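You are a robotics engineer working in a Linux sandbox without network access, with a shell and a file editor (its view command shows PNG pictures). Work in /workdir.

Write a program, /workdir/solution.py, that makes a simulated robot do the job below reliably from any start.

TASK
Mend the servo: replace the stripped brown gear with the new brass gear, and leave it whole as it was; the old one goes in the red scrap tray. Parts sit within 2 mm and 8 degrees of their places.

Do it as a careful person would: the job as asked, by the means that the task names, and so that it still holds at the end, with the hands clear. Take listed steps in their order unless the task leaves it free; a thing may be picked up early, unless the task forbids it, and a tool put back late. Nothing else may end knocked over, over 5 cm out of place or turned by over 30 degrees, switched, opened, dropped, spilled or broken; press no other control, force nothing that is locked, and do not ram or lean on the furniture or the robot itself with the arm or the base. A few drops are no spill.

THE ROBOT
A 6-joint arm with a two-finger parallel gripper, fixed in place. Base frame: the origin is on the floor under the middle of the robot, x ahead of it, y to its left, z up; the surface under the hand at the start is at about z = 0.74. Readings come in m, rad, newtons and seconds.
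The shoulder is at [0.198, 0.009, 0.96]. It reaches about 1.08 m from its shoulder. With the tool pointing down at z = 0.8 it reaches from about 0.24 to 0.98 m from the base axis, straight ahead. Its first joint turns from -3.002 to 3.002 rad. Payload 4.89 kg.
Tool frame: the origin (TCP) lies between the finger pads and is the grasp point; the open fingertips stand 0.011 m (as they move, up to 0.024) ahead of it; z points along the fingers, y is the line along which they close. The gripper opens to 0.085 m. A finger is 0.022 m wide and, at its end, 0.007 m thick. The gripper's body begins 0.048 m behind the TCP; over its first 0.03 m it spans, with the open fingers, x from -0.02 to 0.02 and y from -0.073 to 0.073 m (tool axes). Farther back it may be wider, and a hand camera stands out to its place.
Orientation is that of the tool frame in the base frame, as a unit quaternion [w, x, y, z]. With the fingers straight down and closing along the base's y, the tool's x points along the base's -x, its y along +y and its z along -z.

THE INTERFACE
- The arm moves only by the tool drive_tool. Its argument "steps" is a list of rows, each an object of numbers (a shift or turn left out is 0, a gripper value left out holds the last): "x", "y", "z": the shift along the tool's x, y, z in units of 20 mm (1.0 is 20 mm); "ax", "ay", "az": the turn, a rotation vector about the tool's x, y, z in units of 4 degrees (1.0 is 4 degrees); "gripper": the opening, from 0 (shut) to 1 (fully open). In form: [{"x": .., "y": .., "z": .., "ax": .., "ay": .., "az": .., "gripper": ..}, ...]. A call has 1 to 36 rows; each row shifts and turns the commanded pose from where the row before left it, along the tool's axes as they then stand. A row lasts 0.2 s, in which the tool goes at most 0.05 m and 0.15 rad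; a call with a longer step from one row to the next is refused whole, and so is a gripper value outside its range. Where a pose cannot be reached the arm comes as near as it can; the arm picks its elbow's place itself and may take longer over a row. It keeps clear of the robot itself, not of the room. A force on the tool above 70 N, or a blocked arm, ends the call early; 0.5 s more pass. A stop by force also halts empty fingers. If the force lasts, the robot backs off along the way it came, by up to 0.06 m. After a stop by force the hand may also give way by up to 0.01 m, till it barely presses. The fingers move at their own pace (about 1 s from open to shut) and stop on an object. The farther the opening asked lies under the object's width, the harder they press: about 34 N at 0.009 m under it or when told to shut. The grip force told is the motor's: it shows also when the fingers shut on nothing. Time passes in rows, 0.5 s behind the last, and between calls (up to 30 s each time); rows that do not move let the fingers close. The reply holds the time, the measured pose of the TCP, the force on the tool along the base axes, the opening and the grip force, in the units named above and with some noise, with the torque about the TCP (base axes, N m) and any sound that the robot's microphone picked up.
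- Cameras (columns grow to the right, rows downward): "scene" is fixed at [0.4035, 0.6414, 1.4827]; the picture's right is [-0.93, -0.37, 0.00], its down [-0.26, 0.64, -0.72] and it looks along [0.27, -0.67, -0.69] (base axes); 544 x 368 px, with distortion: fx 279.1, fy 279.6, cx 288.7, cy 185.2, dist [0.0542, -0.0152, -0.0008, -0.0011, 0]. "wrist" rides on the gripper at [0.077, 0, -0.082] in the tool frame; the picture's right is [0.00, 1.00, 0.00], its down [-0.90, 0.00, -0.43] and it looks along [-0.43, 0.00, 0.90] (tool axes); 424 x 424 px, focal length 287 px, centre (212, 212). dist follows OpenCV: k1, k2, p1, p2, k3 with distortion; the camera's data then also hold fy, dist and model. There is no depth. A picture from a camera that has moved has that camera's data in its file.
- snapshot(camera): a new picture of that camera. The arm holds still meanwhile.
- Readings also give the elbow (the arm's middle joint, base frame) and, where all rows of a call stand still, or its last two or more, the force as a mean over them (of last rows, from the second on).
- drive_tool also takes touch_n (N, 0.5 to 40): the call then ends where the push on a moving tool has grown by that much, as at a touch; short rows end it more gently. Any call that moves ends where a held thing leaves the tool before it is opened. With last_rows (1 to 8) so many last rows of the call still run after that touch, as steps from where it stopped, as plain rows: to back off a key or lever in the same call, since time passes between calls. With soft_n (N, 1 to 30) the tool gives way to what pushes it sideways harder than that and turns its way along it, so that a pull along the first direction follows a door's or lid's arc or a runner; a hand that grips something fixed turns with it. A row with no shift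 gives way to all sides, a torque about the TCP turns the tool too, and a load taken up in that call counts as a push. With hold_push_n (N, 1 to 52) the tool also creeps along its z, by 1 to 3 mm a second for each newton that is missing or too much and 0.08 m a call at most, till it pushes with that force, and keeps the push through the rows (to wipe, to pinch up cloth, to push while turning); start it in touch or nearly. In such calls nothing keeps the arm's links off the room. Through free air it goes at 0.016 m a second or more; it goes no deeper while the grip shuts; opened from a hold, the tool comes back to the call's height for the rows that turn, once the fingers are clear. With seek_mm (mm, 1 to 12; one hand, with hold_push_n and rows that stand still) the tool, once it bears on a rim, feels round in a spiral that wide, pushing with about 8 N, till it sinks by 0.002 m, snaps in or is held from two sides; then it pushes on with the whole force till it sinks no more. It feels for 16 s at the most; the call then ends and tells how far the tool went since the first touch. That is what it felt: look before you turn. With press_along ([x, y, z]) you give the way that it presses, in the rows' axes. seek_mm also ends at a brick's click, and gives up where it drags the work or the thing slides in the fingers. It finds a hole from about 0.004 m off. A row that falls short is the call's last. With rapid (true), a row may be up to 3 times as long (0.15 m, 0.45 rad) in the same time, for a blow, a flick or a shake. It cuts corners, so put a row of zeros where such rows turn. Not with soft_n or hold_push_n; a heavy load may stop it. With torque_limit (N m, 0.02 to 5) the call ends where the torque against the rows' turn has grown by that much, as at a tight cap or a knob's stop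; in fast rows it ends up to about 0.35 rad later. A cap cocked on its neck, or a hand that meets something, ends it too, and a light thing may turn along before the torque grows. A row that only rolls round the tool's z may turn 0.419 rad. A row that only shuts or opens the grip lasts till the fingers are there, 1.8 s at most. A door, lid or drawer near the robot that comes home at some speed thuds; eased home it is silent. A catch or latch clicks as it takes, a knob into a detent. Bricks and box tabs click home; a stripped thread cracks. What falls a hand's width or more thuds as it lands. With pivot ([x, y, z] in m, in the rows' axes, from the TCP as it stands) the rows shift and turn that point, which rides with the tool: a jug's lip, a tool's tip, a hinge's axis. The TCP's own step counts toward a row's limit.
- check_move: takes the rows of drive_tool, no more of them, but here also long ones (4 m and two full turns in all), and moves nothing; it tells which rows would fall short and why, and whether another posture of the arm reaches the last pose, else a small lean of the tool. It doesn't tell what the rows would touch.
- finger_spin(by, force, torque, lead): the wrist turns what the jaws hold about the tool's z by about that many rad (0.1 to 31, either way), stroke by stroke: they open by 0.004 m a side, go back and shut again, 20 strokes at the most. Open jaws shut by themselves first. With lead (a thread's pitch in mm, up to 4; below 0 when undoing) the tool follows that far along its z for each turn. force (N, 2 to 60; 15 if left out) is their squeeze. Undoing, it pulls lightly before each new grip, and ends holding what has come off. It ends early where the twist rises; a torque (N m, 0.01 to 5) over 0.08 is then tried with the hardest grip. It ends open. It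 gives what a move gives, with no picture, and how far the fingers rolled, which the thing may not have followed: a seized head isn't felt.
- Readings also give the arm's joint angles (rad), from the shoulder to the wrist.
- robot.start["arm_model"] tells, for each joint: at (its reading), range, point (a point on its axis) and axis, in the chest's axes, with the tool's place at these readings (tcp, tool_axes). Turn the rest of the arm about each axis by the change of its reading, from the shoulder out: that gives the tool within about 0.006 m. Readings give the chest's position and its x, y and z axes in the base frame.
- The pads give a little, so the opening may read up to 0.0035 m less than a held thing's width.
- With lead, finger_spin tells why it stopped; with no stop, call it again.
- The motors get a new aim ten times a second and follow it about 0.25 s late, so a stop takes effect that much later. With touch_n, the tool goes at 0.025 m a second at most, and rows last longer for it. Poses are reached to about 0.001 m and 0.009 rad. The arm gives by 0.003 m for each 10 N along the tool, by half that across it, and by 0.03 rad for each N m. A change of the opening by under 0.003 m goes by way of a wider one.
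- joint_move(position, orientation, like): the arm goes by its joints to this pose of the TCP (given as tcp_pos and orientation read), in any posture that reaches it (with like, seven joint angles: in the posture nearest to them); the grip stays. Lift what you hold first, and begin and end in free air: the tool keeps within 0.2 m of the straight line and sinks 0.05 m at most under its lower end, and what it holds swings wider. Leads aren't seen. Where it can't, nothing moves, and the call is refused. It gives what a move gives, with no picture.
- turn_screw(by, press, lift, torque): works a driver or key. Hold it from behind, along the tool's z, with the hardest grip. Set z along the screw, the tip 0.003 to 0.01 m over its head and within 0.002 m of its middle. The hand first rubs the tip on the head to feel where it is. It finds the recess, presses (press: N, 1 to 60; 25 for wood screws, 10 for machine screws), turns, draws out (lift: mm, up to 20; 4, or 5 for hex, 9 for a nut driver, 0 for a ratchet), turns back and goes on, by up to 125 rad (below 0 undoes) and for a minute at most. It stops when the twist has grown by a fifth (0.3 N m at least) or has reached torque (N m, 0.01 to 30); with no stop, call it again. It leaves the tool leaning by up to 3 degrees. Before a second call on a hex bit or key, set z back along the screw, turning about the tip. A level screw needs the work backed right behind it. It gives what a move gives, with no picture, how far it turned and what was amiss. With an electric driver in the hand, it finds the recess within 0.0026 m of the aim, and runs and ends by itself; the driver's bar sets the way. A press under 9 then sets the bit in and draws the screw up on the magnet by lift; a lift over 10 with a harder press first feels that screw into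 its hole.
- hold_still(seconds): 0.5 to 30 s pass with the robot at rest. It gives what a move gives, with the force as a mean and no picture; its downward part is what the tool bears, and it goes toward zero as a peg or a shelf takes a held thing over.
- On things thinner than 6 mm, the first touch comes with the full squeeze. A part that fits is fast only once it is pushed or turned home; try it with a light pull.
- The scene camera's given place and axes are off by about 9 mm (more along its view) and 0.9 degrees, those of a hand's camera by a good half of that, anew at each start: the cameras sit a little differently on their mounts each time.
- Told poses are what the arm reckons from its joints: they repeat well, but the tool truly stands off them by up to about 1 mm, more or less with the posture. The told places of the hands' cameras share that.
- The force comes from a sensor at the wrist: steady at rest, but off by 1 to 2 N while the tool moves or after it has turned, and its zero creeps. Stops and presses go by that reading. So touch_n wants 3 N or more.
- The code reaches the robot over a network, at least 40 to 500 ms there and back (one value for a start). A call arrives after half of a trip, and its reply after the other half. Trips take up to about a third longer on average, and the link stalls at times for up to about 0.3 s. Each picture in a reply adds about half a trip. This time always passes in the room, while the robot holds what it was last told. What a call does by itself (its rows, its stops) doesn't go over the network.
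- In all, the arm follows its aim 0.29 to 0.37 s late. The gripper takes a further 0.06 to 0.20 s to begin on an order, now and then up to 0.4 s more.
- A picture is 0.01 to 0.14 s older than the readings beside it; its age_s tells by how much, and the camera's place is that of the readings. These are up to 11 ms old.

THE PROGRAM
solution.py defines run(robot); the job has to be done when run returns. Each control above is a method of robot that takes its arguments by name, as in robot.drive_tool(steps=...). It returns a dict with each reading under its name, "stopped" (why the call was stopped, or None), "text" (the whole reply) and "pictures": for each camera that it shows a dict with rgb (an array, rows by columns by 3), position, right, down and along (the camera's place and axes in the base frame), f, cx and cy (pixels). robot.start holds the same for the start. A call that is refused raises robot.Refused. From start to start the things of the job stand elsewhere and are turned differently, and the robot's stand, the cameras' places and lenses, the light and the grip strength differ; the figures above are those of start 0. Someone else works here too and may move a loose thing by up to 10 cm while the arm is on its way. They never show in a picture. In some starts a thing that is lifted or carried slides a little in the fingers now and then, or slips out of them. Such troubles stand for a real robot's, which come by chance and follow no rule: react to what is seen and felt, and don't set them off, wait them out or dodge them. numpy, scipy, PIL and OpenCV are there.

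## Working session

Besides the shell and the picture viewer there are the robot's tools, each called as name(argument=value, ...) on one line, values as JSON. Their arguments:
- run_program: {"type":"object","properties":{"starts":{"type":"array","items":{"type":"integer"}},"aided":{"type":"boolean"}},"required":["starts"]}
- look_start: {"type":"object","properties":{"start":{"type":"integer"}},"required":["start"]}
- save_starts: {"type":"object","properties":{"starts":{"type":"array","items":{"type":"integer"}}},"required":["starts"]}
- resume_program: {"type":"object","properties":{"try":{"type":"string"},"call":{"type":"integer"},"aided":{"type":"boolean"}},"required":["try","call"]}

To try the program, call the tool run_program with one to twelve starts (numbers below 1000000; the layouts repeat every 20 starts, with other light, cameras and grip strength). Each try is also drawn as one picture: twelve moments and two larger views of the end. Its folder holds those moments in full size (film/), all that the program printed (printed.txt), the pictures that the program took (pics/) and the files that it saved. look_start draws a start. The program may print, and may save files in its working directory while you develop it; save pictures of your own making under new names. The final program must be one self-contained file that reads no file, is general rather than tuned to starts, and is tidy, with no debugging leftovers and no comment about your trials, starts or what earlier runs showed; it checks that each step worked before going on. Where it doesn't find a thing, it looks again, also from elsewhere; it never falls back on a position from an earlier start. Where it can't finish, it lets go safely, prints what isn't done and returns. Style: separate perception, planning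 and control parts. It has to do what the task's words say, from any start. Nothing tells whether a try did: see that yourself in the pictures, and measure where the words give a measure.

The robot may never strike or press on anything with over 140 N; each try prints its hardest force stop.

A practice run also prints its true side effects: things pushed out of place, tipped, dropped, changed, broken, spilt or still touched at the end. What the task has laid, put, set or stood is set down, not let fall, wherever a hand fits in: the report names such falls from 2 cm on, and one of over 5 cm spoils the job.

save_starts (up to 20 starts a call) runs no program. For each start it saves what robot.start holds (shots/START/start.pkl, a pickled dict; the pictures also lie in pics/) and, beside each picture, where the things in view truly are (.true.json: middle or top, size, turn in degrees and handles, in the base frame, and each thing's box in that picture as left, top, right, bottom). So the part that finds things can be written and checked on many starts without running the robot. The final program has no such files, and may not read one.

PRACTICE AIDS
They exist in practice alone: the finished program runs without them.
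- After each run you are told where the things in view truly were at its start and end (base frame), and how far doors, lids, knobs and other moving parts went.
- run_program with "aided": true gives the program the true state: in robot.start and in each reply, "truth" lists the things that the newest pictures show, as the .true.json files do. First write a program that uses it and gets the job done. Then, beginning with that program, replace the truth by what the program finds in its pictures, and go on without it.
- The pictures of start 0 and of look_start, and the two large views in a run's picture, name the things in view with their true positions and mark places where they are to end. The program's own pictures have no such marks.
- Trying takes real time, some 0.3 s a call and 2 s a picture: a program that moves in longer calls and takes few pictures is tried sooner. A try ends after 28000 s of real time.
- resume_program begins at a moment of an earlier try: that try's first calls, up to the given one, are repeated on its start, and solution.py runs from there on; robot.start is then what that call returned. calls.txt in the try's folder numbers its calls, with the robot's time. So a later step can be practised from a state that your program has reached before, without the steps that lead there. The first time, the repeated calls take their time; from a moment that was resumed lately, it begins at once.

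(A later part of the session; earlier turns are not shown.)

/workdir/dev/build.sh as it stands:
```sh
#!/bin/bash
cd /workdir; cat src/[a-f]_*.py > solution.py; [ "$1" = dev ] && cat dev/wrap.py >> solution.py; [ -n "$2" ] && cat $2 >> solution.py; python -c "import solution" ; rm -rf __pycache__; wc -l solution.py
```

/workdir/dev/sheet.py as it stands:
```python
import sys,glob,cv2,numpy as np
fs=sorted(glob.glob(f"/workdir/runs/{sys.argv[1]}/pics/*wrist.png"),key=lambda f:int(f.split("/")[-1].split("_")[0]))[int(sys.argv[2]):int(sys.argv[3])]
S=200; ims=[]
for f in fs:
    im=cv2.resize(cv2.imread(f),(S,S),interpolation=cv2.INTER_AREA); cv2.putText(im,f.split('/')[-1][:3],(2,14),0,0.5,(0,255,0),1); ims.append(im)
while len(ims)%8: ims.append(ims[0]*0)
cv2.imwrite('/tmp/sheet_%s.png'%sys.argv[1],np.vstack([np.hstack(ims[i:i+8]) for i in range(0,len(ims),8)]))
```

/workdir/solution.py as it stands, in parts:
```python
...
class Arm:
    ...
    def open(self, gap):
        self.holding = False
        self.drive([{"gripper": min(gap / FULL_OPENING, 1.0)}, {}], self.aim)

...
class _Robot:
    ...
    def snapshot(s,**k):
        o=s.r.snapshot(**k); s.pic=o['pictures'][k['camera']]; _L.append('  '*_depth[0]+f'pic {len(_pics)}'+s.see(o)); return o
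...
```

```bash
cd /workdir && dev/build.sh && cp solution.py dev/final_v7.py && awk 'length>120' solution.py; grep -n -i "truth\|open(\|pickle\|debug\|print(" solution.py; python -m pyflakes solution.py 2>&1 | head; python - <<'EOF'
import ast,re
s=open('/workdir/solution.py').read(); t=ast.parse(s)
names=[n.name for n in ast.walk(t) if isinstance(n,(ast.FunctionDef,ast.ClassDef))]+[x.id for n in t.body if isinstance(n,ast.Assign) for x in ast.walk(n.targets[0]) if isinstance(x,ast.Name)]
print('unused:',[n for n in set(names) if len(re.findall(r'\b'+n+r'\b',s))<2])
EOF
md5sum solution.py
```

```text
1358 solution.py
906:    def open(self, gap):
1023:        self.arm.open(0)
1222:        arm.open(part.width + FINGER_ROOM)
1236:            arm.open(part.width + FINGER_ROOM)
1248:        self.arm.open(part.width + FINGER_ROOM)
1255:        self.arm.open(part.width + FINGER_ROOM)
1355:        print("The servo is mended and the brown gear is in the scrap tray.")
1357:        print(f"Stopped: {reason}. Not done: {'; '.join(step[0] for step in steps)}.")
python3.13: No module named pyflakes
unused: ['run', '__matmul__']
887b14e0429f46e9f66561fbc36b8f3b  solution.py
```

run_program(starts=[852012,863113,874214,885315,896416,907517,918618,929719,930820,941921,952022,963123])

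```text
start 852012: the program ran to its end; ended at 506 s after 302 calls; force stops 0; side effects: none; picture: runs/066_start852012/film.png
truly, at the start (base frame, m): servo in its vice middle [0.661, -0.272, 0.779], turned -108.0 degrees; new brass gear middle [0.663, -0.154, 0.746], turned -43.0 degrees; black gear cover middle [0.661, -0.272, 0.808], turned -108.0 degrees; red servo wheel middle [0.666, -0.257, 0.829], turned -108.0 degrees; scrap tray top [0.776, -0.096, 0.744], turned -103.0 degrees
truly, at the end (base frame, m): servo in its vice middle [0.661, -0.272, 0.779], turned -108.0 degrees; grey output gear middle [0.666, -0.257, 0.819], turned -108.0 degrees; black gear cover middle [0.661, -0.272, 0.808], turned -108.0 degrees; red servo wheel middle [0.666, -0.256, 0.829], turned -108.0 degrees; stripped brown gear middle [0.776, -0.096, 0.75], turned -6.0 degrees; scrap tray top [0.776, -0.096, 0.744], turned -103.0 degrees; red scrap tray middle [0.776, -0.096, 0.755], turned -103.0 degrees; servo leaflet middle [0.962, -0.299, 0.873], turned -88.0 degrees
The servo is mended and the brown gear is in the scrap tray.

start 863113: the program ran to its end; ended at 584 s after 332 calls; force stops 0; side effects: none; picture: runs/066_start863113/film.png
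truly, at the start (base frame, m): servo in its vice middle [0.634, -0.299, 0.779], turned -115.0 degrees; grey output gear middle [0.64, -0.285, 0.819], turned -115.0 degrees; black gear cover middle [0.634, -0.299, 0.808], turned -115.0 degrees; red servo wheel middle [0.64, -0.285, 0.829], turned -115.0 degrees; scrap tray top [0.625, -0.132, 0.744], turned -113.0 degrees; red scrap tray middle [0.625, -0.132, 0.755], turned -113.0 degrees; servo leaflet middle [0.856, -0.245, 0.873], turned -89.0 degrees; white servo tray middle [0.621, -0.581, 0.749], turned -95.0 degrees
truly, at the end (base frame, m): servo in its vice middle [0.634, -0.299, 0.779], turned -115.0 degrees; grey output gear middle [0.64, -0.285, 0.819], turned -115.0 degrees; black gear cover middle [0.634, -0.299, 0.808], turned -115.0 degrees; red servo wheel middle [0.507, -0.248, 0.745], turned -81.0 degrees; stripped brown gear middle [0.626, -0.132, 0.75], turned -12.0 degrees; scrap tray top [0.625, -0.132, 0.744], turned -113.0 degrees; red scrap tray middle [0.625, -0.132, 0.755], turned -113.0 degrees; servo leaflet middle [0.856, -0.245, 0.873], turned -89.0 degrees
Stopped: each try with the wheel failed. Not done: fit the wheel; see that the brown gear is still in the scrap tray.

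start 874214: the program ran to its end; ended at 556 s after 286 calls; force stops 0; side effects: none; picture: runs/066_start874214/film.png
truly, at the start (base frame, m): servo in its vice middle [0.605, -0.206, 0.779], turned -75.0 degrees; new brass gear middle [0.579, -0.374, 0.746], turned 14.0 degrees; black gear cover middle [0.605, -0.206, 0.808], turned -75.0 degrees; red servo wheel middle [0.6, -0.19, 0.829], turned -75.0 degrees; scrap tray top [0.681, -0.043, 0.744], turned -82.0 degrees; red scrap tray middle [0.681, -0.043, 0.755], turned -82.0 degrees; white servo tray middle [0.65, -0.527, 0.749], turned -84.0 degrees
truly, at the end (base frame, m): servo in its vice middle [0.605, -0.206, 0.779], turned -75.0 degrees; grey output gear middle [0.601, -0.19, 0.819], turned -75.0 degrees; black gear cover middle [0.605, -0.206, 0.808], turned -75.0 degrees; red servo wheel middle [0.601, -0.19, 0.829], turned -75.0 degrees; stripped brown gear middle [0.682, -0.043, 0.75], turned -4.0 degrees; scrap tray top [0.681, -0.043, 0.744], turned -82.0 degrees; red scrap tray middle [0.681, -0.043, 0.755], turned -82.0 degrees; servo leaflet middle [0.903, -0.254, 0.873], turned -86.0 degrees
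The servo is mended and the brown gear is in the scrap tray.

start 885315: the program ran to its end; ended at 531 s after 281 calls; force stops 0; side effects: none; picture: runs/066_start885315/film.png
truly, at the start (base frame, m): servo in its vice middle [0.526, -0.296, 0.779], turned -84.0 degrees; new brass gear middle [0.635, -0.374, 0.746], turned 135.0 degrees; black gear cover middle [0.526, -0.296, 0.808], turned -84.0 degrees; red servo wheel middle [0.525, -0.28, 0.829], turned -84.0 degrees; scrap tray top [0.66, -0.269, 0.744], turned -13.0 degrees; red scrap tray middle [0.66, -0.269, 0.755], turned -13.0 degrees
truly, at the end (base frame, m): servo in its vice middle [0.526, -0.296, 0.779], turned -84.0 degrees; grey output gear middle [0.524, -0.28, 0.819], turned -84.0 degrees; black gear cover middle [0.526, -0.296, 0.808], turned -84.0 degrees; red servo wheel middle [0.525, -0.28, 0.829], turned -84.0 degrees; stripped brown gear middle [0.659, -0.269, 0.75], turned -22.0 degrees; scrap tray top [0.66, -0.269, 0.744], turned -13.0 degrees; servo leaflet middle [0.849, -0.256, 0.873], turned -91.0 degrees; red scrap tray middle [0.66, -0.269, 0.755], turned -13.0 degrees; white servo tray middle [0.607, -0.532, 0.749], turned -89.0 degrees
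The servo is mended and the brown gear is in the scrap tray.

start 896416: the program ran to its end; ended at 615 s after 294 calls; force stops 0; side effects: none; picture: runs/066_start896416/film.png
truly, at the start (base frame, m): servo in its vice middle [0.289, 0.577, 0.779], turned 1.0 degrees; new brass gear middle [0.369, 0.482, 0.746], turned -108.0 degrees; grey output gear middle [0.273, 0.577, 0.819], turned 1.0 degrees; black gear cover middle [0.289, 0.577, 0.808], turned 1.0 degrees; red servo wheel middle [0.273, 0.577, 0.829], turned 1.0 degrees; scrap tray top [0.11, 0.599, 0.744], turned -35.0 degrees; servo leaflet middle [0.313, 0.817, 0.873], turned 1.0 degrees; red scrap tray middle [0.11, 0.599, 0.755], turned -35.0 degrees; white servo tray middle [0.567, 0.555, 0.749], turned -8.0 degrees
truly, at the end (base frame, m): servo in its vice middle [0.288, 0.577, 0.779], turned 1.0 degrees; black gear cover middle [0.288, 0.577, 0.808], turned 1.0 degrees; red servo wheel middle [0.272, 0.577, 0.829], turned 2.0 degrees; stripped brown gear middle [0.111, 0.599, 0.75], turned 79.0 degrees; scrap tray top [0.11, 0.599, 0.744], turned -35.0 degrees; red scrap tray middle [0.11, 0.599, 0.755], turned -35.0 degrees; servo leaflet middle [0.313, 0.817, 0.873], turned 1.0 degrees
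The servo is mended and the brown gear is in the scrap tray.

start 907517: the program ran to its end; ended at 512 s after 276 calls; force stops 0; side effects: none; picture: runs/066_start907517/film.png
truly, at the start (base frame, m): servo in its vice middle [0.273, 0.509, 0.779], turned 10.0 degrees; new brass gear middle [0.511, 0.407, 0.746], turned -44.0 degrees; grey output gear middle [0.258, 0.506, 0.819], turned 10.0 degrees; black gear cover middle [0.273, 0.509, 0.808], turned 10.0 degrees; red servo wheel middle [0.258, 0.506, 0.829], turned 10.0 degrees; scrap tray top [0.125, 0.63, 0.744], turned 0.0 degrees; red scrap tray middle [0.125, 0.63, 0.755], turned 0.0 degrees
truly, at the end (base frame, m): servo in its vice middle [0.273, 0.509, 0.779], turned 10.0 degrees; grey output gear middle [0.258, 0.506, 0.819], turned 10.0 degrees; black gear cover middle [0.273, 0.509, 0.808], turned 10.0 degrees; red servo wheel middle [0.257, 0.506, 0.829], turned 10.0 degrees; stripped brown gear middle [0.124, 0.629, 0.75], turned 79.0 degrees; scrap tray top [0.125, 0.63, 0.744], turned 0.0 degrees; red scrap tray middle [0.125, 0.63, 0.755], turned 0.0 degrees; servo leaflet middle [0.303, 0.808, 0.873], turned 0.0 degrees
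The servo is mended and the brown gear is in the scrap tray.

start 918618: the program ran to its end; ended at 600 s after 279 calls; force stops 0; side effects: none; picture: runs/066_start918618/film.png
truly, at the start (base frame, m): servo in its vice middle [0.632, -0.258, 0.779], turned -134.0 degrees; new brass gear middle [0.605, -0.517, 0.75], turned -150.0 degrees; black gear cover middle [0.632, -0.258, 0.808], turned -134.0 degrees; red servo wheel middle [0.643, -0.246, 0.829], turned -134.0 degrees; scrap tray top [0.664, -0.046, 0.744], turned -98.0 degrees; white servo tray middle [0.681, -0.53, 0.749], turned -88.0 degrees; red scrap tray middle [0.664, -0.046, 0.755], turned -98.0 degrees
truly, at the end (base frame, m): servo in its vice middle [0.632, -0.257, 0.779], turned -134.0 degrees; black gear cover middle [0.632, -0.257, 0.808], turned -134.0 degrees; red servo wheel middle [0.643, -0.246, 0.829], turned -134.0 degrees; stripped brown gear middle [0.665, -0.047, 0.75], turned -4.0 degrees; scrap tray top [0.664, -0.046, 0.744], turned -98.0 degrees; red scrap tray middle [0.664, -0.046, 0.755], turned -98.0 degrees; servo leaflet middle [0.914, -0.193, 0.873], turned -91.0 degrees
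The servo is mended and the brown gear is in the scrap tray.

start 929719: the program ran to its end; ended at 567 s after 292 calls; force stops 0; side effects: none; picture: runs/066_start929719/film.png
truly, at the start (base frame, m): servo in its vice middle [0.552, -0.391, 0.779], turned -44.0 degrees; new brass gear middle [0.443, -0.648, 0.746], turned -70.0 degrees; black gear cover middle [0.552, -0.391, 0.808], turned -44.0 degrees; red servo wheel middle [0.541, -0.379, 0.829], turned -44.0 degrees; scrap tray top [0.621, -0.211, 0.744], turned -66.0 degrees
truly, at the end (base frame, m): servo in its vice middle [0.552, -0.391, 0.779], turned -44.0 degrees; grey output gear middle [0.406, -0.381, 0.748], turned -41.0 degrees; black gear cover middle [0.449, -0.45, 0.754], turned -44.0 degrees; red servo wheel middle [0.479, -0.31, 0.745], turned -44.0 degrees; scrap tray top [0.621, -0.211, 0.744], turned -66.0 degrees; teal junior t-shirt middle [0.616, 0.149, 0.778], its own corners (two of the hem, then the upper outer ends) [[0.609, 0.126, 0.773], [0.642, 0.147, 0.746], [0.557, 0.173, 0.745], [0.712, 0.21, 0.745]], the middle of its top edge [0.631, 0.219, 0.746], 17% lying open; white laundry tub middle [0.61, 0.16, 0.775], turned 0.0 degrees
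Stopped: the output gear was not found. Not done: take off the output gear; put the brown gear in the scrap tray; fit the brass gear; fit the output gear; fit the cover; fit the wheel; see that the brown gear is still in the scrap tray.

start 930820: the program ran to its end; ended at 494 s after 280 calls; force stops 0; side effects: none; picture: runs/066_start930820/film.png
truly, at the start (base frame, m): servo in its vice middle [0.589, -0.279, 0.779], turned -44.0 degrees; new brass gear middle [0.622, -0.472, 0.75], turned 102.0 degrees; grey output gear middle [0.578, -0.268, 0.819], turned -44.0 degrees; black gear cover middle [0.589, -0.279, 0.808], turned -44.0 degrees; red servo wheel middle [0.578, -0.268, 0.829], turned -44.0 degrees; scrap tray top [0.631, -0.096, 0.744], turned -72.0 degrees; red scrap tray middle [0.631, -0.096, 0.755], turned -72.0 degrees; white servo tray middle [0.621, -0.512, 0.749], turned -92.0 degrees; servo leaflet middle [0.865, -0.295, 0.873], turned -88.0 degrees
truly, at the end (base frame, m): servo in its vice middle [0.589, -0.279, 0.779], turned -44.0 degrees; grey output gear middle [0.577, -0.268, 0.819], turned -44.0 degrees; black gear cover middle [0.589, -0.279, 0.808], turned -44.0 degrees; red servo wheel middle [0.577, -0.268, 0.829], turned -44.0 degrees; stripped brown gear middle [0.63, -0.097, 0.75], turned -9.0 degrees; scrap tray top [0.631, -0.096, 0.744], turned -72.0 degrees; red scrap tray middle [0.631, -0.096, 0.755], turned -72.0 degrees; servo leaflet middle [0.865, -0.295, 0.873], turned -88.0 degrees
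The servo is mended and the brown gear is in the scrap tray.

start 941921: the program ran to its end; ended at 511 s after 263 calls; force stops 0; side effects: none; picture: runs/066_start941921/film.png
truly, at the start (base frame, m): servo in its vice middle [0.647, -0.359, 0.779], turned -122.0 degrees; new brass gear middle [0.587, -0.605, 0.75], turned -132.0 degrees; black gear cover middle [0.647, -0.359, 0.808], turned -122.0 degrees; red servo wheel middle [0.656, -0.346, 0.829], turned -122.0 degrees; scrap tray top [0.607, -0.182, 0.744], turned -76.0 degrees; red scrap tray middle [0.607, -0.182, 0.755], turned -76.0 degrees; teal junior t-shirt middle [0.616, 0.2, 0.778], its own corners (two of the hem, then the upper outer ends) [[0.609, 0.176, 0.773], [0.641, 0.198, 0.746], [0.557, 0.223, 0.745], [0.712, 0.26, 0.745]], the middle of its top edge [0.631, 0.269, 0.746], 17% lying open; white laundry tub middle [0.61, 0.21, 0.775], turned 0.0 degrees; servo leaflet middle [0.853, -0.336, 0.873], turned -92.0 degrees
truly, at the end (base frame, m): servo in its vice middle [0.647, -0.359, 0.779], turned -122.0 degrees; silver second gear middle [0.656, -0.346, 0.803], turned -122.0 degrees; new brass gear middle [0.647, -0.36, 0.808], turned 152.0 degrees; black gear cover middle [0.525, -0.391, 0.754], turned -122.0 degrees; red servo wheel middle [0.515, -0.305, 0.745], turned -92.0 degrees; stripped brown gear middle [0.608, -0.183, 0.75], turned -24.0 degrees; scrap tray top [0.607, -0.182, 0.744], turned -76.0 degrees; servo leaflet middle [0.853, -0.336, 0.873], turned -92.0 degrees; red scrap tray middle [0.607, -0.182, 0.755], turned -76.0 degrees
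Stopped: the output gear was not found. Not done: fit the output gear; fit the cover; fit the wheel; see that the brown gear is still in the scrap tray.

start 952022: the program ran to its end; ended at 572 s after 291 calls; force stops 0; side effects: none; picture: runs/066_start952022/film.png
truly, at the start (base frame, m): servo in its vice middle [0.679, -0.308, 0.779], turned -61.0 degrees; new brass gear middle [0.583, -0.208, 0.746], turned -81.0 degrees; black gear cover middle [0.679, -0.308, 0.808], turned -61.0 degrees; red servo wheel middle [0.671, -0.294, 0.829], turned -61.0 degrees; scrap tray top [0.609, -0.042, 0.744], turned -77.0 degrees; red scrap tray middle [0.609, -0.042, 0.755], turned -77.0 degrees
truly, at the end (base frame, m): servo in its vice middle [0.679, -0.308, 0.779], turned -61.0 degrees; black gear cover middle [0.679, -0.308, 0.808], turned -61.0 degrees; red servo wheel middle [0.671, -0.294, 0.829], turned -60.0 degrees; stripped brown gear middle [0.609, -0.042, 0.75], turned -4.0 degrees; scrap tray top [0.609, -0.042, 0.744], turned -77.0 degrees; red scrap tray middle [0.609, -0.042, 0.755], turned -77.0 degrees; servo leaflet middle [0.865, -0.26, 0.873], turned -90.0 degrees
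The servo is mended and the brown gear is in the scrap tray.

start 963123: the program ran to its end; ended at 492 s after 282 calls; force stops 0; side effects: none; picture: runs/066_start963123/film.png
truly, at the start (base frame, m): servo in its vice middle [0.271, 0.493, 0.779], turned -44.0 degrees; new brass gear middle [0.316, 0.612, 0.746], turned -106.0 degrees; grey output gear middle [0.259, 0.505, 0.819], turned -44.0 degrees; black gear cover middle [0.271, 0.493, 0.808], turned -44.0 degrees; red servo wheel middle [0.259, 0.505, 0.829], turned -44.0 degrees; scrap tray top [0.122, 0.592, 0.744], turned 0.0 degrees; white servo tray middle [0.54, 0.554, 0.749], turned 3.0 degrees; servo leaflet middle [0.312, 0.804, 0.873], turned 4.0 degrees; red scrap tray middle [0.122, 0.592, 0.755], turned 0.0 degrees
truly, at the end (base frame, m): servo in its vice middle [0.27, 0.493, 0.779], turned -44.0 degrees; grey output gear middle [0.259, 0.505, 0.819], turned -44.0 degrees; black gear cover middle [0.27, 0.493, 0.808], turned -44.0 degrees; red servo wheel middle [0.259, 0.504, 0.829], turned -43.0 degrees; stripped brown gear middle [0.121, 0.592, 0.75], turned 79.0 degrees; scrap tray top [0.122, 0.592, 0.744], turned 0.0 degrees; red scrap tray middle [0.122, 0.592, 0.755], turned 0.0 degrees; servo leaflet middle [0.312, 0.804, 0.873], turned 4.0 degrees
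The servo is mended and the brown gear is in the scrap tray.
```

```bash
cd /workdir && for r in 863113 929719 941921; do ls runs/066_start$r/pics/*wrist.png | wc -l; done; ls runs/066_start863113; python dev/sheet.py 066_start863113 48 88; python dev/sheet.py 066_start929719 24 56; python dev/sheet.py 066_start941921 18 58; cat dev/lib.py
```

```text
62
114
76
calls.txt
film
film.png
pics
printed.txt
solution.py
import glob,pickle,time,re,sys,json
exec(''.join(open(f).read() for f in sorted(glob.glob('/workdir/src/[a-f]_*.py'))))
np.set_printoptions(precision=2,suppress=True,linewidth=170)
def pics(run):
    P=pickle.load(open(f'/workdir/runs/{run}/pics.pkl','rb'))
    for p,f in zip(P,sorted(glob.glob(f'/workdir/runs/{run}/pics/*wrist.png'),key=lambda f:int(f.split('/')[-1].split('_')[0]))[1:]): p['file']=f
    return P
def mk(p,m=None):
    v=View(dict(p,rgb=cv2.imread(p['file'])[...,::-1]),m or Pose(*p['mount'])); v.tool=v.told@Pose([0.077,0,-0.0815],rotation([0,-25.5*DEG,0])@rotation(90*DEG*UP)).inverse(); v.hiders=[(hand_shape(p['gap']),v.tool)]; return v
def truth(p,n):
    t=[t for t in p['truth'] if n in t['name']][0]; return Pose.upright([*t['centre'][:2],t['foot_top_z'][0]],t['yaw']*DEG)
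def poses(line):
    return [Pose.upright(np.array(m[:3],float)*MM,float(m[3])*DEG) for m in re.findall(r'\[(\S+) (\S+) (\S+)\]@(\S+?)/',line)]
def crop(v,point,r=60,sc=3,marks=()):
    c=v.project(np.array(point)); M=np.array([[sc,0,sc*(r-c[0])],[0,sc,sc*(r-c[1])]],float)
    im=cv2.warpAffine(v.rgb[...,::-1].astype(np.uint8),M,(int(2*r*sc),)*2,flags=cv2.INTER_CUBIC)
    for sh,po in marks:
        for q in Edges(v,sh,po).pixels: cv2.circle(im,tuple(np.round(M@[*q,1]).astype(int).tolist()),1,(0,255,0),-1)
    return im
def mont(ims,c):
    ims=list(ims)
    while len(ims)%c: ims.append(ims[0]*0)
    cv2.imwrite('/workdir/dev/v.png',np.vstack([np.hstack(ims[j:j+c]) for j in range(0,len(ims),c)]))
```

View /tmp/sheet_066_start863113.png

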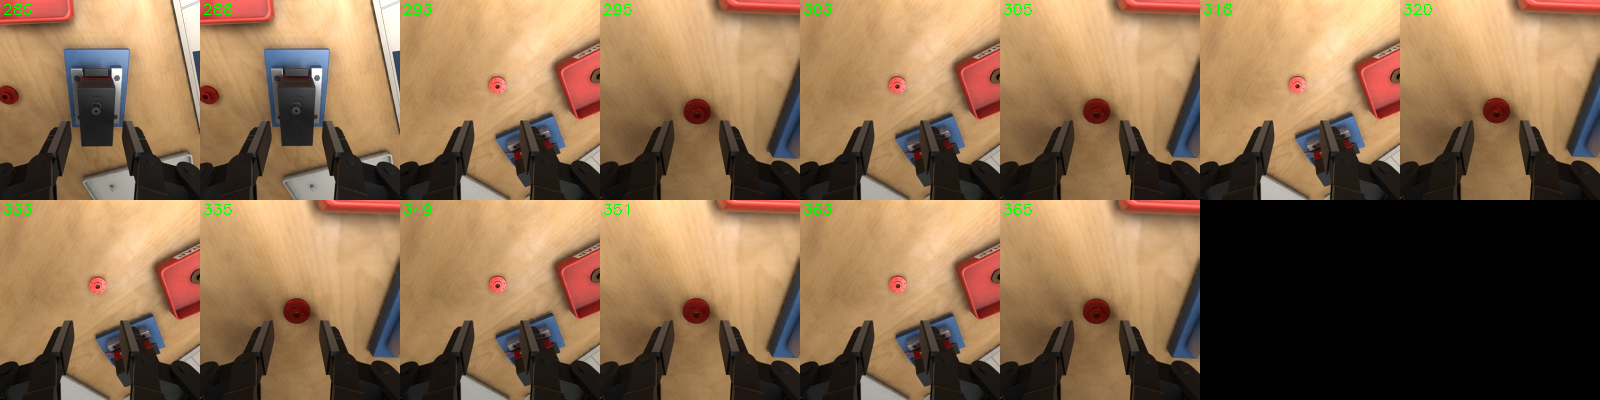

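View /tmp/sheet_066_start929719.png

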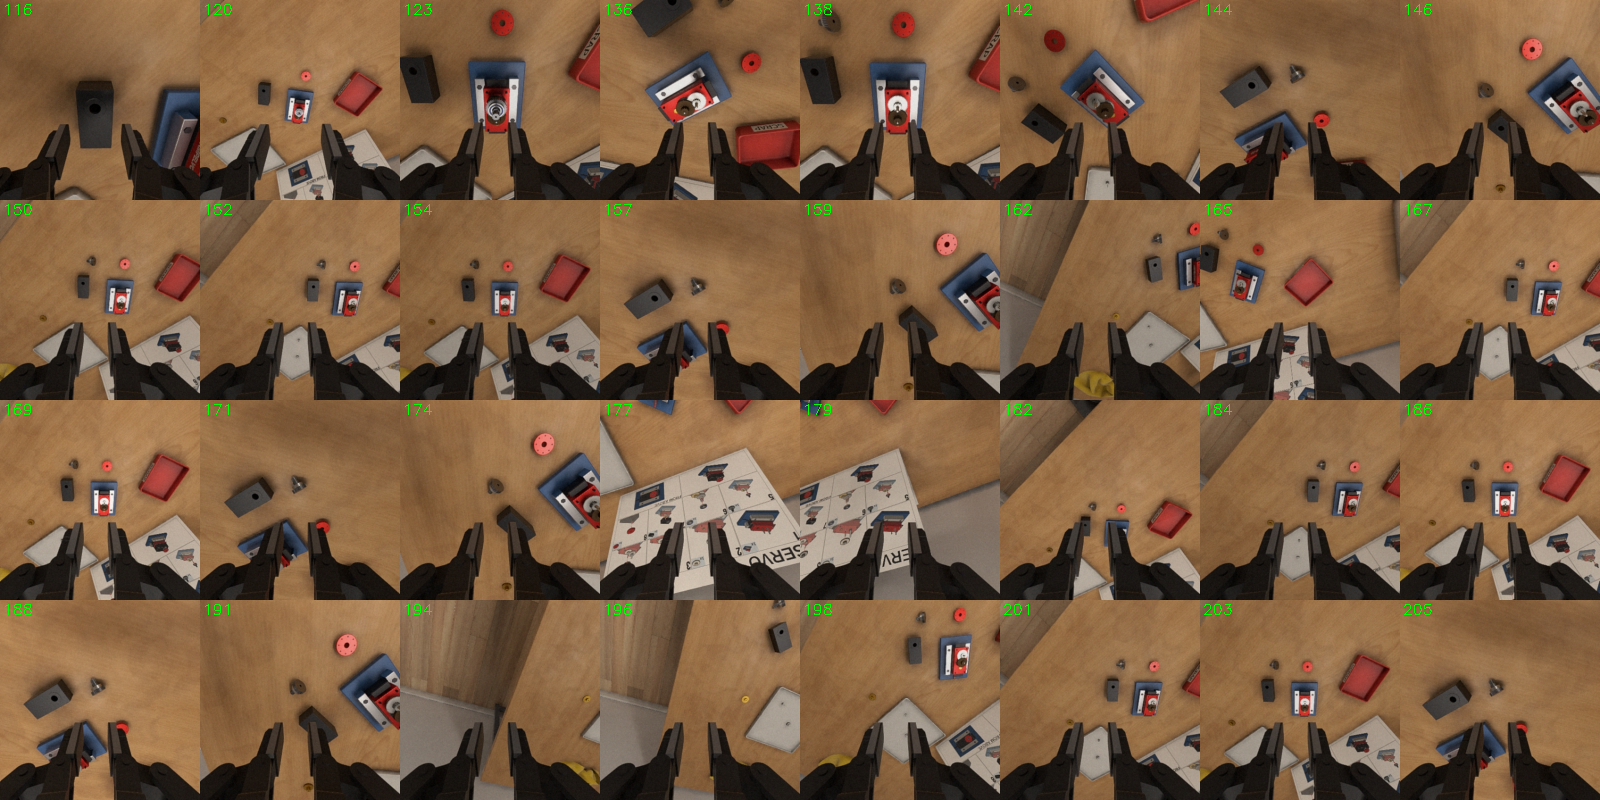

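View /tmp/sheet_066_start941921.png

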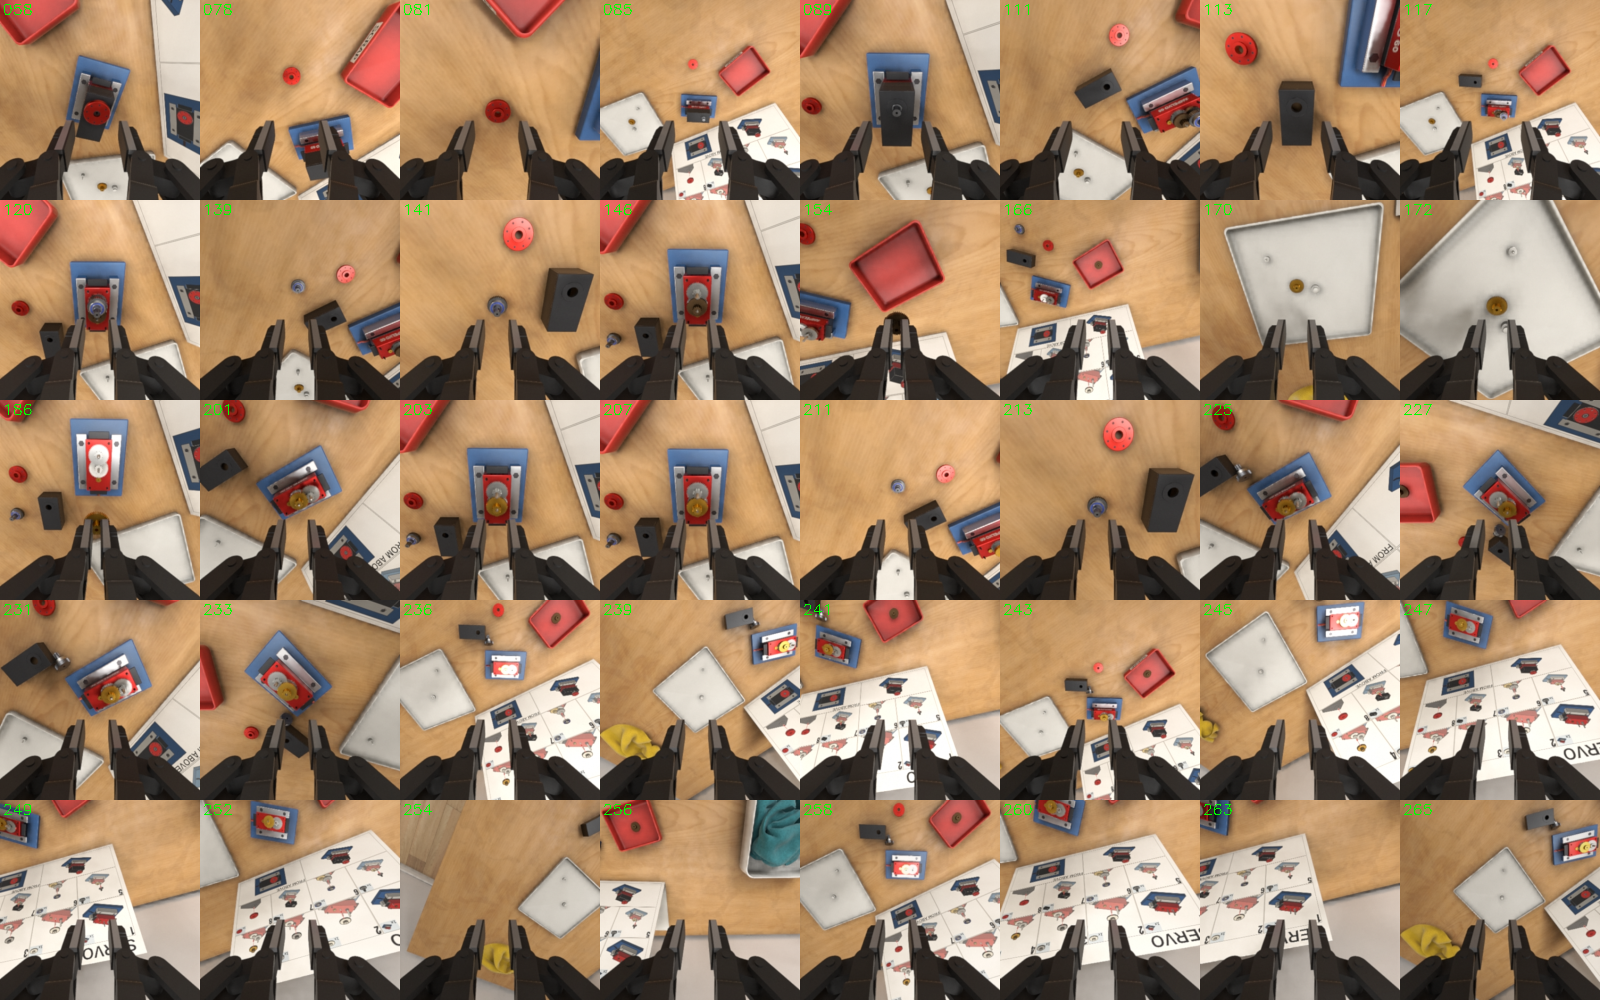

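```bash
cd /workdir && python dev/sheet.py 066_start863113 16 32; python - <<'EOF'
import cv2,numpy as np
def c(run,n,x,y,r=50):
    im=cv2.imread(f'/workdir/runs/066_start{run}/pics/{n:03d}_wrist.png'); x=int(x*2.12);y=int(y*2.12)
    return cv2.resize(cv2.getRectSubPix(im,(2*r,2*r),(x,y)),(400,400),interpolation=cv2.INTER_CUBIC)
cv2.imwrite('/workdir/dev/v.png',np.vstack([np.hstack([c(863113,293,97,85),c(863113,295,97,111),c(929719,144,97,74),c(929719,146,85,90)]),np.hstack([c(929719,157,97,86),c(941921,225,42,70),c(941921,231,58,62),c(941921,227,100,130)])]))
EOF
cat /tmp/x_land.py; cat dev/lie.py | head -60; cat dev/finds.py | head -40
```

```text
# landing survey: let each part go as the hand starts sideways, look for it, and go on regardless
_rng=np.random.default_rng()
def _where(name):
    t=[t for t in _T.values() if name in t['name']][0]; v=[t for t in _T.values() if 'vice' in t['name']][0]
    S=Pose.upright([*v['centre'][:2],v['foot_top_z'][0]],v['yaw']*DEG)
    return f"{_f(S.inner(t['centre']),n=0)} foot {t['foot_top_z'][0]*1000-740:.0f} tilt {t['tilt']}"
def _run(robot):
    m=Mender(robot); m.survey(BRASS_GEAR); arm,b=m.arm,m.bench
    for part in (RED_WHEEL,BLACK_COVER,GREY_GEAR,BROWN_GEAR):
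        rest=m.rest=m.scout.parking_place(part)
        if not m.pick(part): print('no pick',part.name); break
        arm.move(arm.aim.at_height(b.table_z+CARRY_HEIGHT),step=25*MM,rest=0)
        goal=(rest@m.grip.inverse()).at_height(arm.aim.p[2])
        k=int(_rng.integers(0,4)); rows=[{}]+path_rows(arm.aim,goal,35*MM)[:3]
        rows[k]=dict(rows[k],gripper=(part.width+8*MM)/FULL_OPENING)
        arm.holding=False; arm.drive(rows,goal); arm.aim=arm.pose
        m.scout.overlook(b.poses[SERVO].p)
        out=f"{part.name} k{k} {_where(part.name.split()[0])}"
        try:
            m.held=None; arm.open(part.width+FINGER_ROOM); n=len(_pics)
            m.scout.find_fallen(part,b.seat(part).shifted((goal.p-b.seat(part).p)*0.3))
            out+=f" => {'seat' if part in b.seated else _f(b.poses[SERVO].inner(b.poses[part].p),n=0)} pics {n}+{len(_pics)-n}"
            if part in b.seated:
                m.rest=rest; ok=m.pick(part) or m.pick(part); out+=f' pick {ok}'
                if ok: m.lay_aside(); out+=' '+_where(part.name.split()[0])[-14:]
                else: b.seated.discard(part)
        except (Unfinished,Slipped) as e: out+=f' !{e!r}'
        print(out)
    m.leave(); _notes.clear()
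import re,glob,sys
for f in sorted(glob.glob(f'/workdir/runs/{sys.argv[1]}*/log.txt')):
    R=[]; out=[]
    for l in open(f):
        t=l.strip()
        if t.startswith('= refine'): m=re.search(r'-> \(\[\S+ \S+ (\S+)\]@.*, (\S+)\)',t); R.append(f'{float(m[2]):.2f}/{float(m[1])-740:+.0f}')
        if t.startswith('= find_fallen'): out.append(' '.join(R[-3:]))
    print(f.split('/')[-2],' | '.join(out))
import re,glob,sys
for f in sorted(glob.glob(f'/workdir/runs/{sys.argv[1]}*/log.txt')):
    out=[]; n=None
    for l in open(f):
        t=l.strip()
        if m:=re.match(r'> find\((.*?),',t): name=m[1].split()[0]; n=0; sc=[]
        elif n is not None:
            if t.startswith('pic'): n+=1
            if t.startswith('= refine'): sc.append(t[-6:-3])
            if t[2:].startswith('find('): out.append(f'{name}:{n}({" ".join(sc)})'); n=None
    print(f.split('/')[-2],*out)
```

View /tmp/sheet_066_start863113.png

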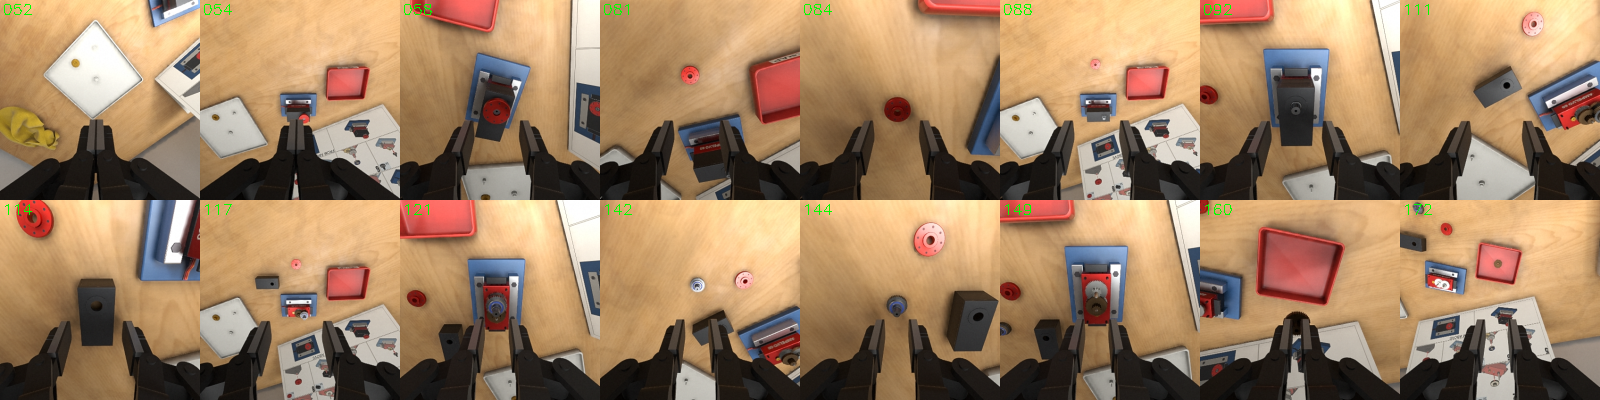

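View /workdir/dev/v.png

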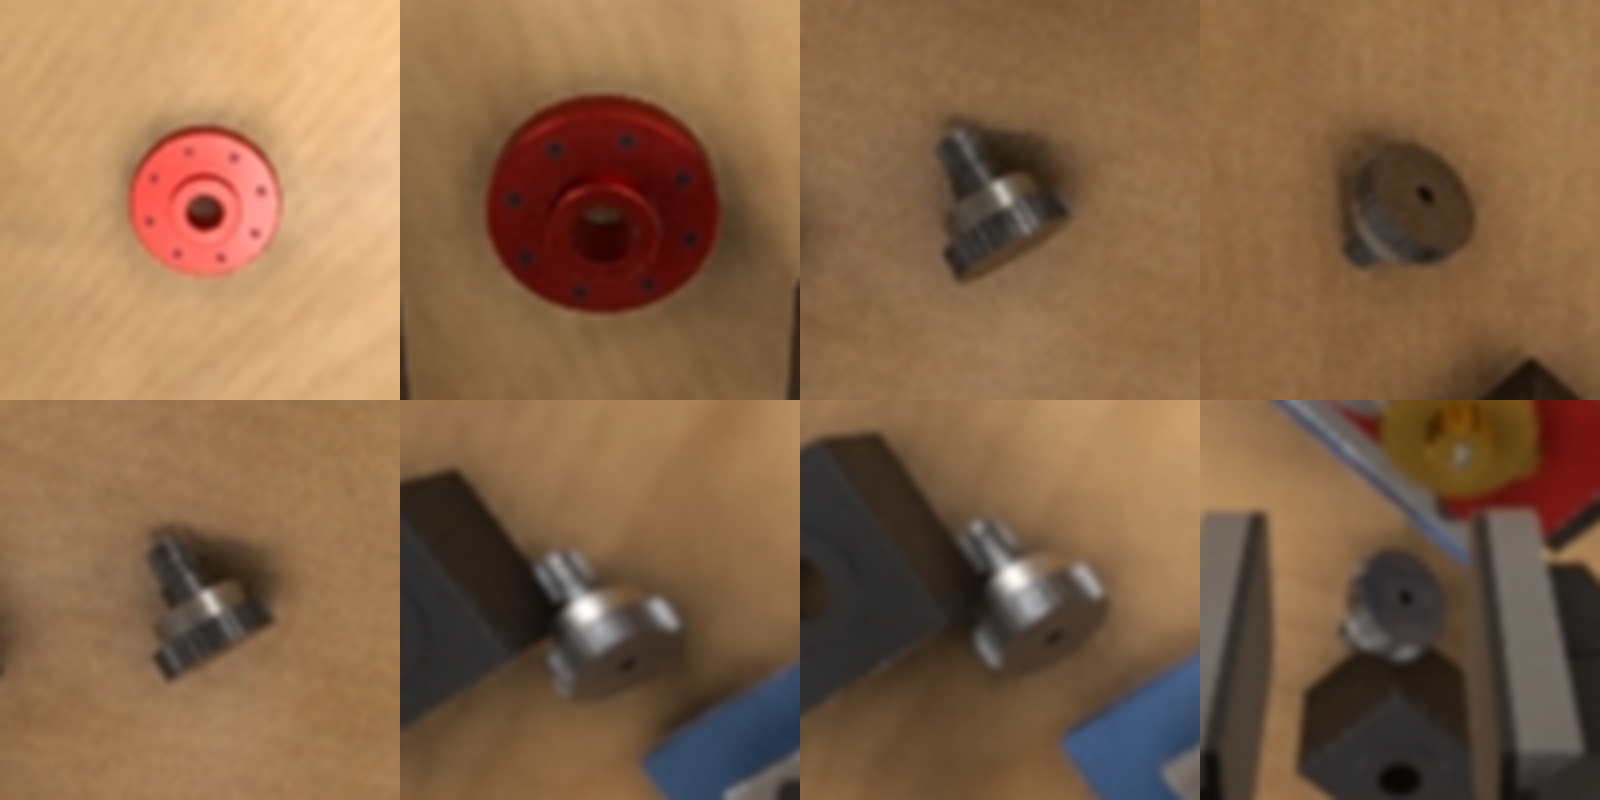

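```bash
cd /workdir && sed -n '44,76p' runs/066_start863113/calls.txt | tr '\n' ';'; echo; sed -n '44,76p' runs/066_start941921/calls.txt | tr '\n' ';'; echo; sed -n '/> pick(wheel/,/= take_off(wheel/p' runs/065_start830000/log.txt | head -50 | cut -c1-150; python - <<'EOF'
import cv2,numpy as np
def c(run,n,x,y,r=50):
    im=cv2.imread(f'/workdir/runs/066_start{run}/pics/{n:03d}_wrist.png'); x=int(x*2.12);y=int(y*2.12)
    return cv2.resize(cv2.getRectSubPix(im,(2*r,2*r),(x,y)),(400,400),interpolation=cv2.INTER_CUBIC)
cv2.imwrite('/workdir/dev/v.png',np.vstack([np.hstack([c(863113,58,97,110),c(863113,84,97,111),c(941921,58,97,114),c(941921,81,97,110)])]))
EOF
```

```text
44 71.7 s snapshot;45 73.7 s drive_tool;46 78.4 s drive_tool;47 78.5 s snapshot;48 79.9 s drive_tool;49 81.4 s drive_tool;50 82.9 s drive_tool;51 85.8 s drive_tool;52 87.5 s drive_tool;53 89.0 s drive_tool;54 90.2 s drive_tool;55 92.9 s drive_tool;56 95.4 s drive_tool;57 99.4 s drive_tool;58 100.7 s drive_tool;59 102.0 s drive_tool;60 102.9 s drive_tool;61 104.2 s drive_tool;62 105.9 s drive_tool;63 107.4 s drive_tool;64 110.8 s drive_tool;65 110.8 s snapshot;66 115.2 s drive_tool;67 115.2 s snapshot;68 118.6 s drive_tool;69 122.8 s drive_tool;70 122.8 s snapshot;71 124.2 s drive_tool;72 129.7 s drive_tool;73 129.7 s snapshot;74 131.2 s drive_tool;75 132.7 s drive_tool;76 135.6 s drive_tool;
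44 73.2 s snapshot;45 75.3 s drive_tool;46 80.3 s drive_tool;47 80.3 s snapshot;48 81.8 s drive_tool;49 84.8 s drive_tool;50 86.8 s drive_tool;51 88.3 s drive_tool;52 89.5 s drive_tool;53 92.3 s drive_tool;54 94.9 s drive_tool;55 98.9 s drive_tool;56 100.3 s drive_tool;57 101.2 s drive_tool;58 102.8 s drive_tool;59 104.6 s drive_tool;60 106.1 s drive_tool;61 109.5 s drive_tool;62 109.6 s snapshot;63 114.0 s drive_tool;64 114.1 s snapshot;65 117.6 s drive_tool;66 122.0 s drive_tool;67 122.0 s snapshot;68 123.5 s drive_tool;69 129.0 s drive_tool;70 129.1 s snapshot;71 130.6 s drive_tool;72 132.2 s drive_tool;73 133.8 s drive_tool;74 135.3 s drive_tool;75 138.3 s drive_tool;76 140.3 s drive_tool;
  > pick(wheel)
    67.7 n2 [462.8 -219.9 1079.6]@154.7/0.3 F[-0.3 -0.0 0.1] g40.8  
    > locate_seat(wheel)
      71.0 n13 [577.8 -268.3 883.9]@150.8/0.0 F[0.2 0.3 -0.1] g40.8  
      pic 17
      > check_servo(view17)
        = recognise(view17, OPEN_SERVO, [590.57 -279.25 739.80]@-44.3/0.0, 0.0080, 0.1047) -> ([590.35 -279.08 739.80]@-44.4/0.0, 0.9644)
      = check_servo(view17) -> True
    = locate_seat(wheel) -> [578.91 -267.89 823.80]@-44.4/0.0
    72.4 n3 [577.8 -268.3 884.0]@150.8/0.0 F[-0.0 0.9 -0.1] g40.8  
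    73.9 n4 [577.8 -268.3 884.3]@150.7/0.0 F[-0.3 0.5 0.3] g40.8  
    75.3 n4 [578.4 -267.7 884.3]@150.5/0.1 F[-0.3 -0.1 0.2] g40.8  
    76.8 n4 [578.5 -267.8 884.1]@150.7/0.2 F[-0.5 0.6 0.0] g40.8  
    = trim [-1.1 -0.4 0.1] -> [-0.4 0.1 0.2] in 3
      79.7 n11t [578.8 -268.0 848.6]@150.7/0.1 F[0.9 -0.1 0.3] g40.8  
    = lower(0.8489) -> True
      81.3 n3 [578.6 -268.3 848.7]@150.6/0.2 F[0.2 -1.0 0.4] g28.8  
    = grip(0.0290) -> True
    82.8 n4 [579.0 -268.3 858.7]@150.7/0.1 F[0.1 -0.3 -1.2] g28.8  pop |servo [578 -268 839]@-44.0/0
  = pick(wheel) -> True
  > lay_aside()
    > set_down([514.01 -199.41 739.80]@-44.3/0.0)
      83.8 n2 [578.9 -268.4 884.3]@150.7/0.1 F[0.2 -0.5 0.0] g28.8   |servo [578 -268 865]@-44.0/0
      86.3 n9 [514.0 -199.6 799.2]@150.7/0.2 F[0.2 -0.6 -0.2] g28.8   |servo [514 -199 780]@-44.0/0
        88.7 n9t [513.9 -199.2 774.3]@150.7/0.1 F[0.3 -0.3 -0.5] g28.8   |servo [513 -199 755]@-44.0/0
      = lower(0.7747) -> True
        92.2 n26t [514.1 -199.0 764.5]@150.7/0.1 F[-0.2 0.2 0.2] g28.8 stopped in row 15: TOUCH  |servo [513 -199 745]@-44.0/0
        93.5 n3 [514.2 -199.1 764.5]@150.7/0.2 F[-0.8 0.7 2.6] g28.8  
        94.3 n1 [514.2 -199.0 764.5]@150.7/0.1 F[-0.4 0.1 -0.2] g28.8  
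      = press(0.7547, 2) -> 0.7645
      > let_go()
        95.8 n2 [514.2 -199.0 764.5]@150.7/0.1 F[-0.3 0.2 -0.1] g41.3  
        97.4 n5 [513.9 -199.0 799.5]@150.7/0.1 F[0.0 0.0 -0.4] g41.3  
      = let_go() -> None
    = set_down([514.01 -199.41 739.80]@-44.3/0.0) -> True
  = lay_aside() -> None
= take_off(wheel) -> None
  > pick(wheel)
    419.3 n2 [590.5 -279.8 857.3]@135.8/0.2 F[-0.3 0.0 -0.1] g41.3  
    > locate(wheel)
      420.4 n2 [590.5 -279.6 884.9]@135.8/0.2 F[-1.1 0.5 -0.8] g41.3  
      424.0 n15 [514.2 -199.8 884.4]@-148.9/0.2 F[-1.0 0.5 -1.0] g41.3  
      pic 49
      = recognise(view49, WHEEL, [514.42 -198.85 739.24]@-44.1/0.0, 0.0250, 0.4189) -> ([514.51 -198.79 739.24]@-43.9/0.0, 0.8802)
      428.0 n15 [514.5 -199.6 799.1]@151.2/0.2 F[-0.6 0.5 -0.1] g40.8  
      pic 50
      = recognise(view50, WHEEL, [514.51 -198.79 739.24]@-43.9/0.0, 0.0080, 0.4189) -> ([514.44 -199.05 739.24]@-44.1/0.0, 0.9631)
      = refine (view49, view50) WHEEL [514.30 -198.90 739.68]@-44.1/0.0 -> ([514.28 -198.92 739.61]@-44.1/0.0, 0.8753)
    = locate(wheel) -> [514.28 -198.92 739.61]@-44.1/0.0
    429.6 n3 [514.5 -199.7 799.1]@151.2/0.2 F[-1.0 0.9 0.3] g41.3  
```

View /workdir/dev/v.png

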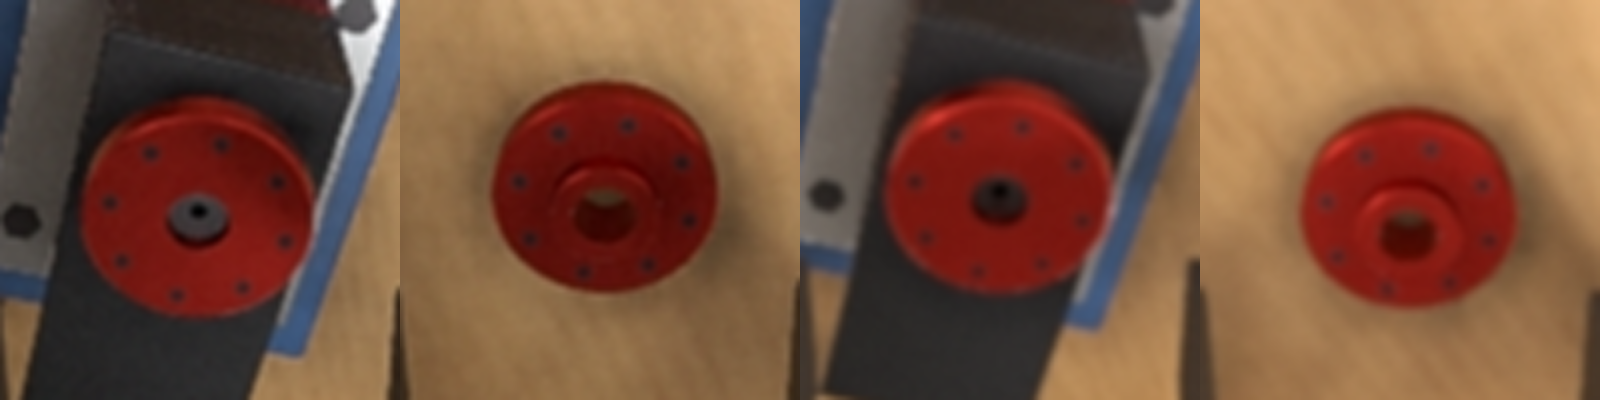

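```bash
cd /workdir && cat > /tmp/x_peek.py <<'EOF'
def run(robot):
    s=robot.start; print(s.get('text','')[:400].replace('\n',' '))
    for k in range(2):
        o=robot.snapshot(camera='wrist')
        for t in o['truth']:
            if any(n in t['name'] for n in ('wheel','output','bearing')): print({k:t[k] for k in t if k in('name','centre','yaw','tilt','foot_top_z')})
        robot.hold_still(seconds=1)
EOF
cp /tmp/x_peek.py solution.py
```

```text
(no output)
```

resume_program(try="066_start863113", call=52, aided=true)

```text
start 863113: the program ran to its end; ended at 91 s after 4 calls; force stops 0; side effects: servo horn is still touched; picture: runs/067_start863113/film.png
truly, at the start (base frame, m): servo in its vice middle [0.634, -0.299, 0.779], turned -115.0 degrees; grey output gear middle [0.64, -0.285, 0.819], turned -115.0 degrees; black gear cover middle [0.634, -0.299, 0.808], turned -115.0 degrees; red servo wheel middle [0.64, -0.285, 0.829], turned -115.0 degrees; scrap tray top [0.625, -0.132, 0.744], turned -113.0 degrees; red scrap tray middle [0.625, -0.132, 0.755], turned -113.0 degrees; servo leaflet middle [0.856, -0.245, 0.873], turned -89.0 degrees; white servo tray middle [0.621, -0.581, 0.749], turned -95.0 degrees
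truly, at the end (base frame, m): servo in its vice middle [0.634, -0.299, 0.779], turned -115.0 degrees; grey output gear middle [0.64, -0.285, 0.819], turned -115.0 degrees; black gear cover middle [0.634, -0.299, 0.808], turned -115.0 degrees; red servo wheel middle [0.64, -0.285, 0.829], turned -115.0 degrees; scrap tray top [0.625, -0.132, 0.744], turned -113.0 degrees; red scrap tray middle [0.625, -0.132, 0.755], turned -113.0 degrees; servo leaflet middle [0.856, -0.245, 0.873], turned -89.0 degrees; white servo tray middle [0.621, -0.581, 0.749], turned -95.0 degrees
clock: 87.5 tcp_pos: [0.6398, -0.2852, 0.8484] orientation: [-0.001, 0.765, 0.643, 0.0] ft_force: [-1.7, 0.4, 0.2] mean force: [-1.18, 0.29, 0.4] wrist_torque: [0.0, 0.13, -0.09] finger_gap: 0.0288 grasp_force: 37.6 joint angles: [-0.667, 0.539, 0.0, 1.672, 2.208, 1.571, 1.079] elbow: [0.2361, -0.129, 1.3248] joints allow a turn about the tool's z of: [1.92, -4.014] chest position: [0.0, 0.0001, 0
{'name': 'grey output gear', 'centre': [0.64, -0.285, 0.819], 'yaw': -115.0, 'tilt': 0, 'foot_top_z': [0.807, 0.831]}
{'name': 'red servo wheel', 'centre': [0.64, -0.285, 0.829], 'yaw': -115.0, 'tilt': 0, 'foot_top_z': [0.824, 0.834]}
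{'name': 'grey output gear', 'centre': [0.64, -0.285, 0.819], 'yaw': -115.0, 'tilt': 0, 'foot_top_z': [0.807, 0.831]}
{'name': 'red servo wheel', 'centre': [0.64, -0.285, 0.829], 'yaw': -115.0, 'tilt': 0, 'foot_top_z': [0.824, 0.834]}
```

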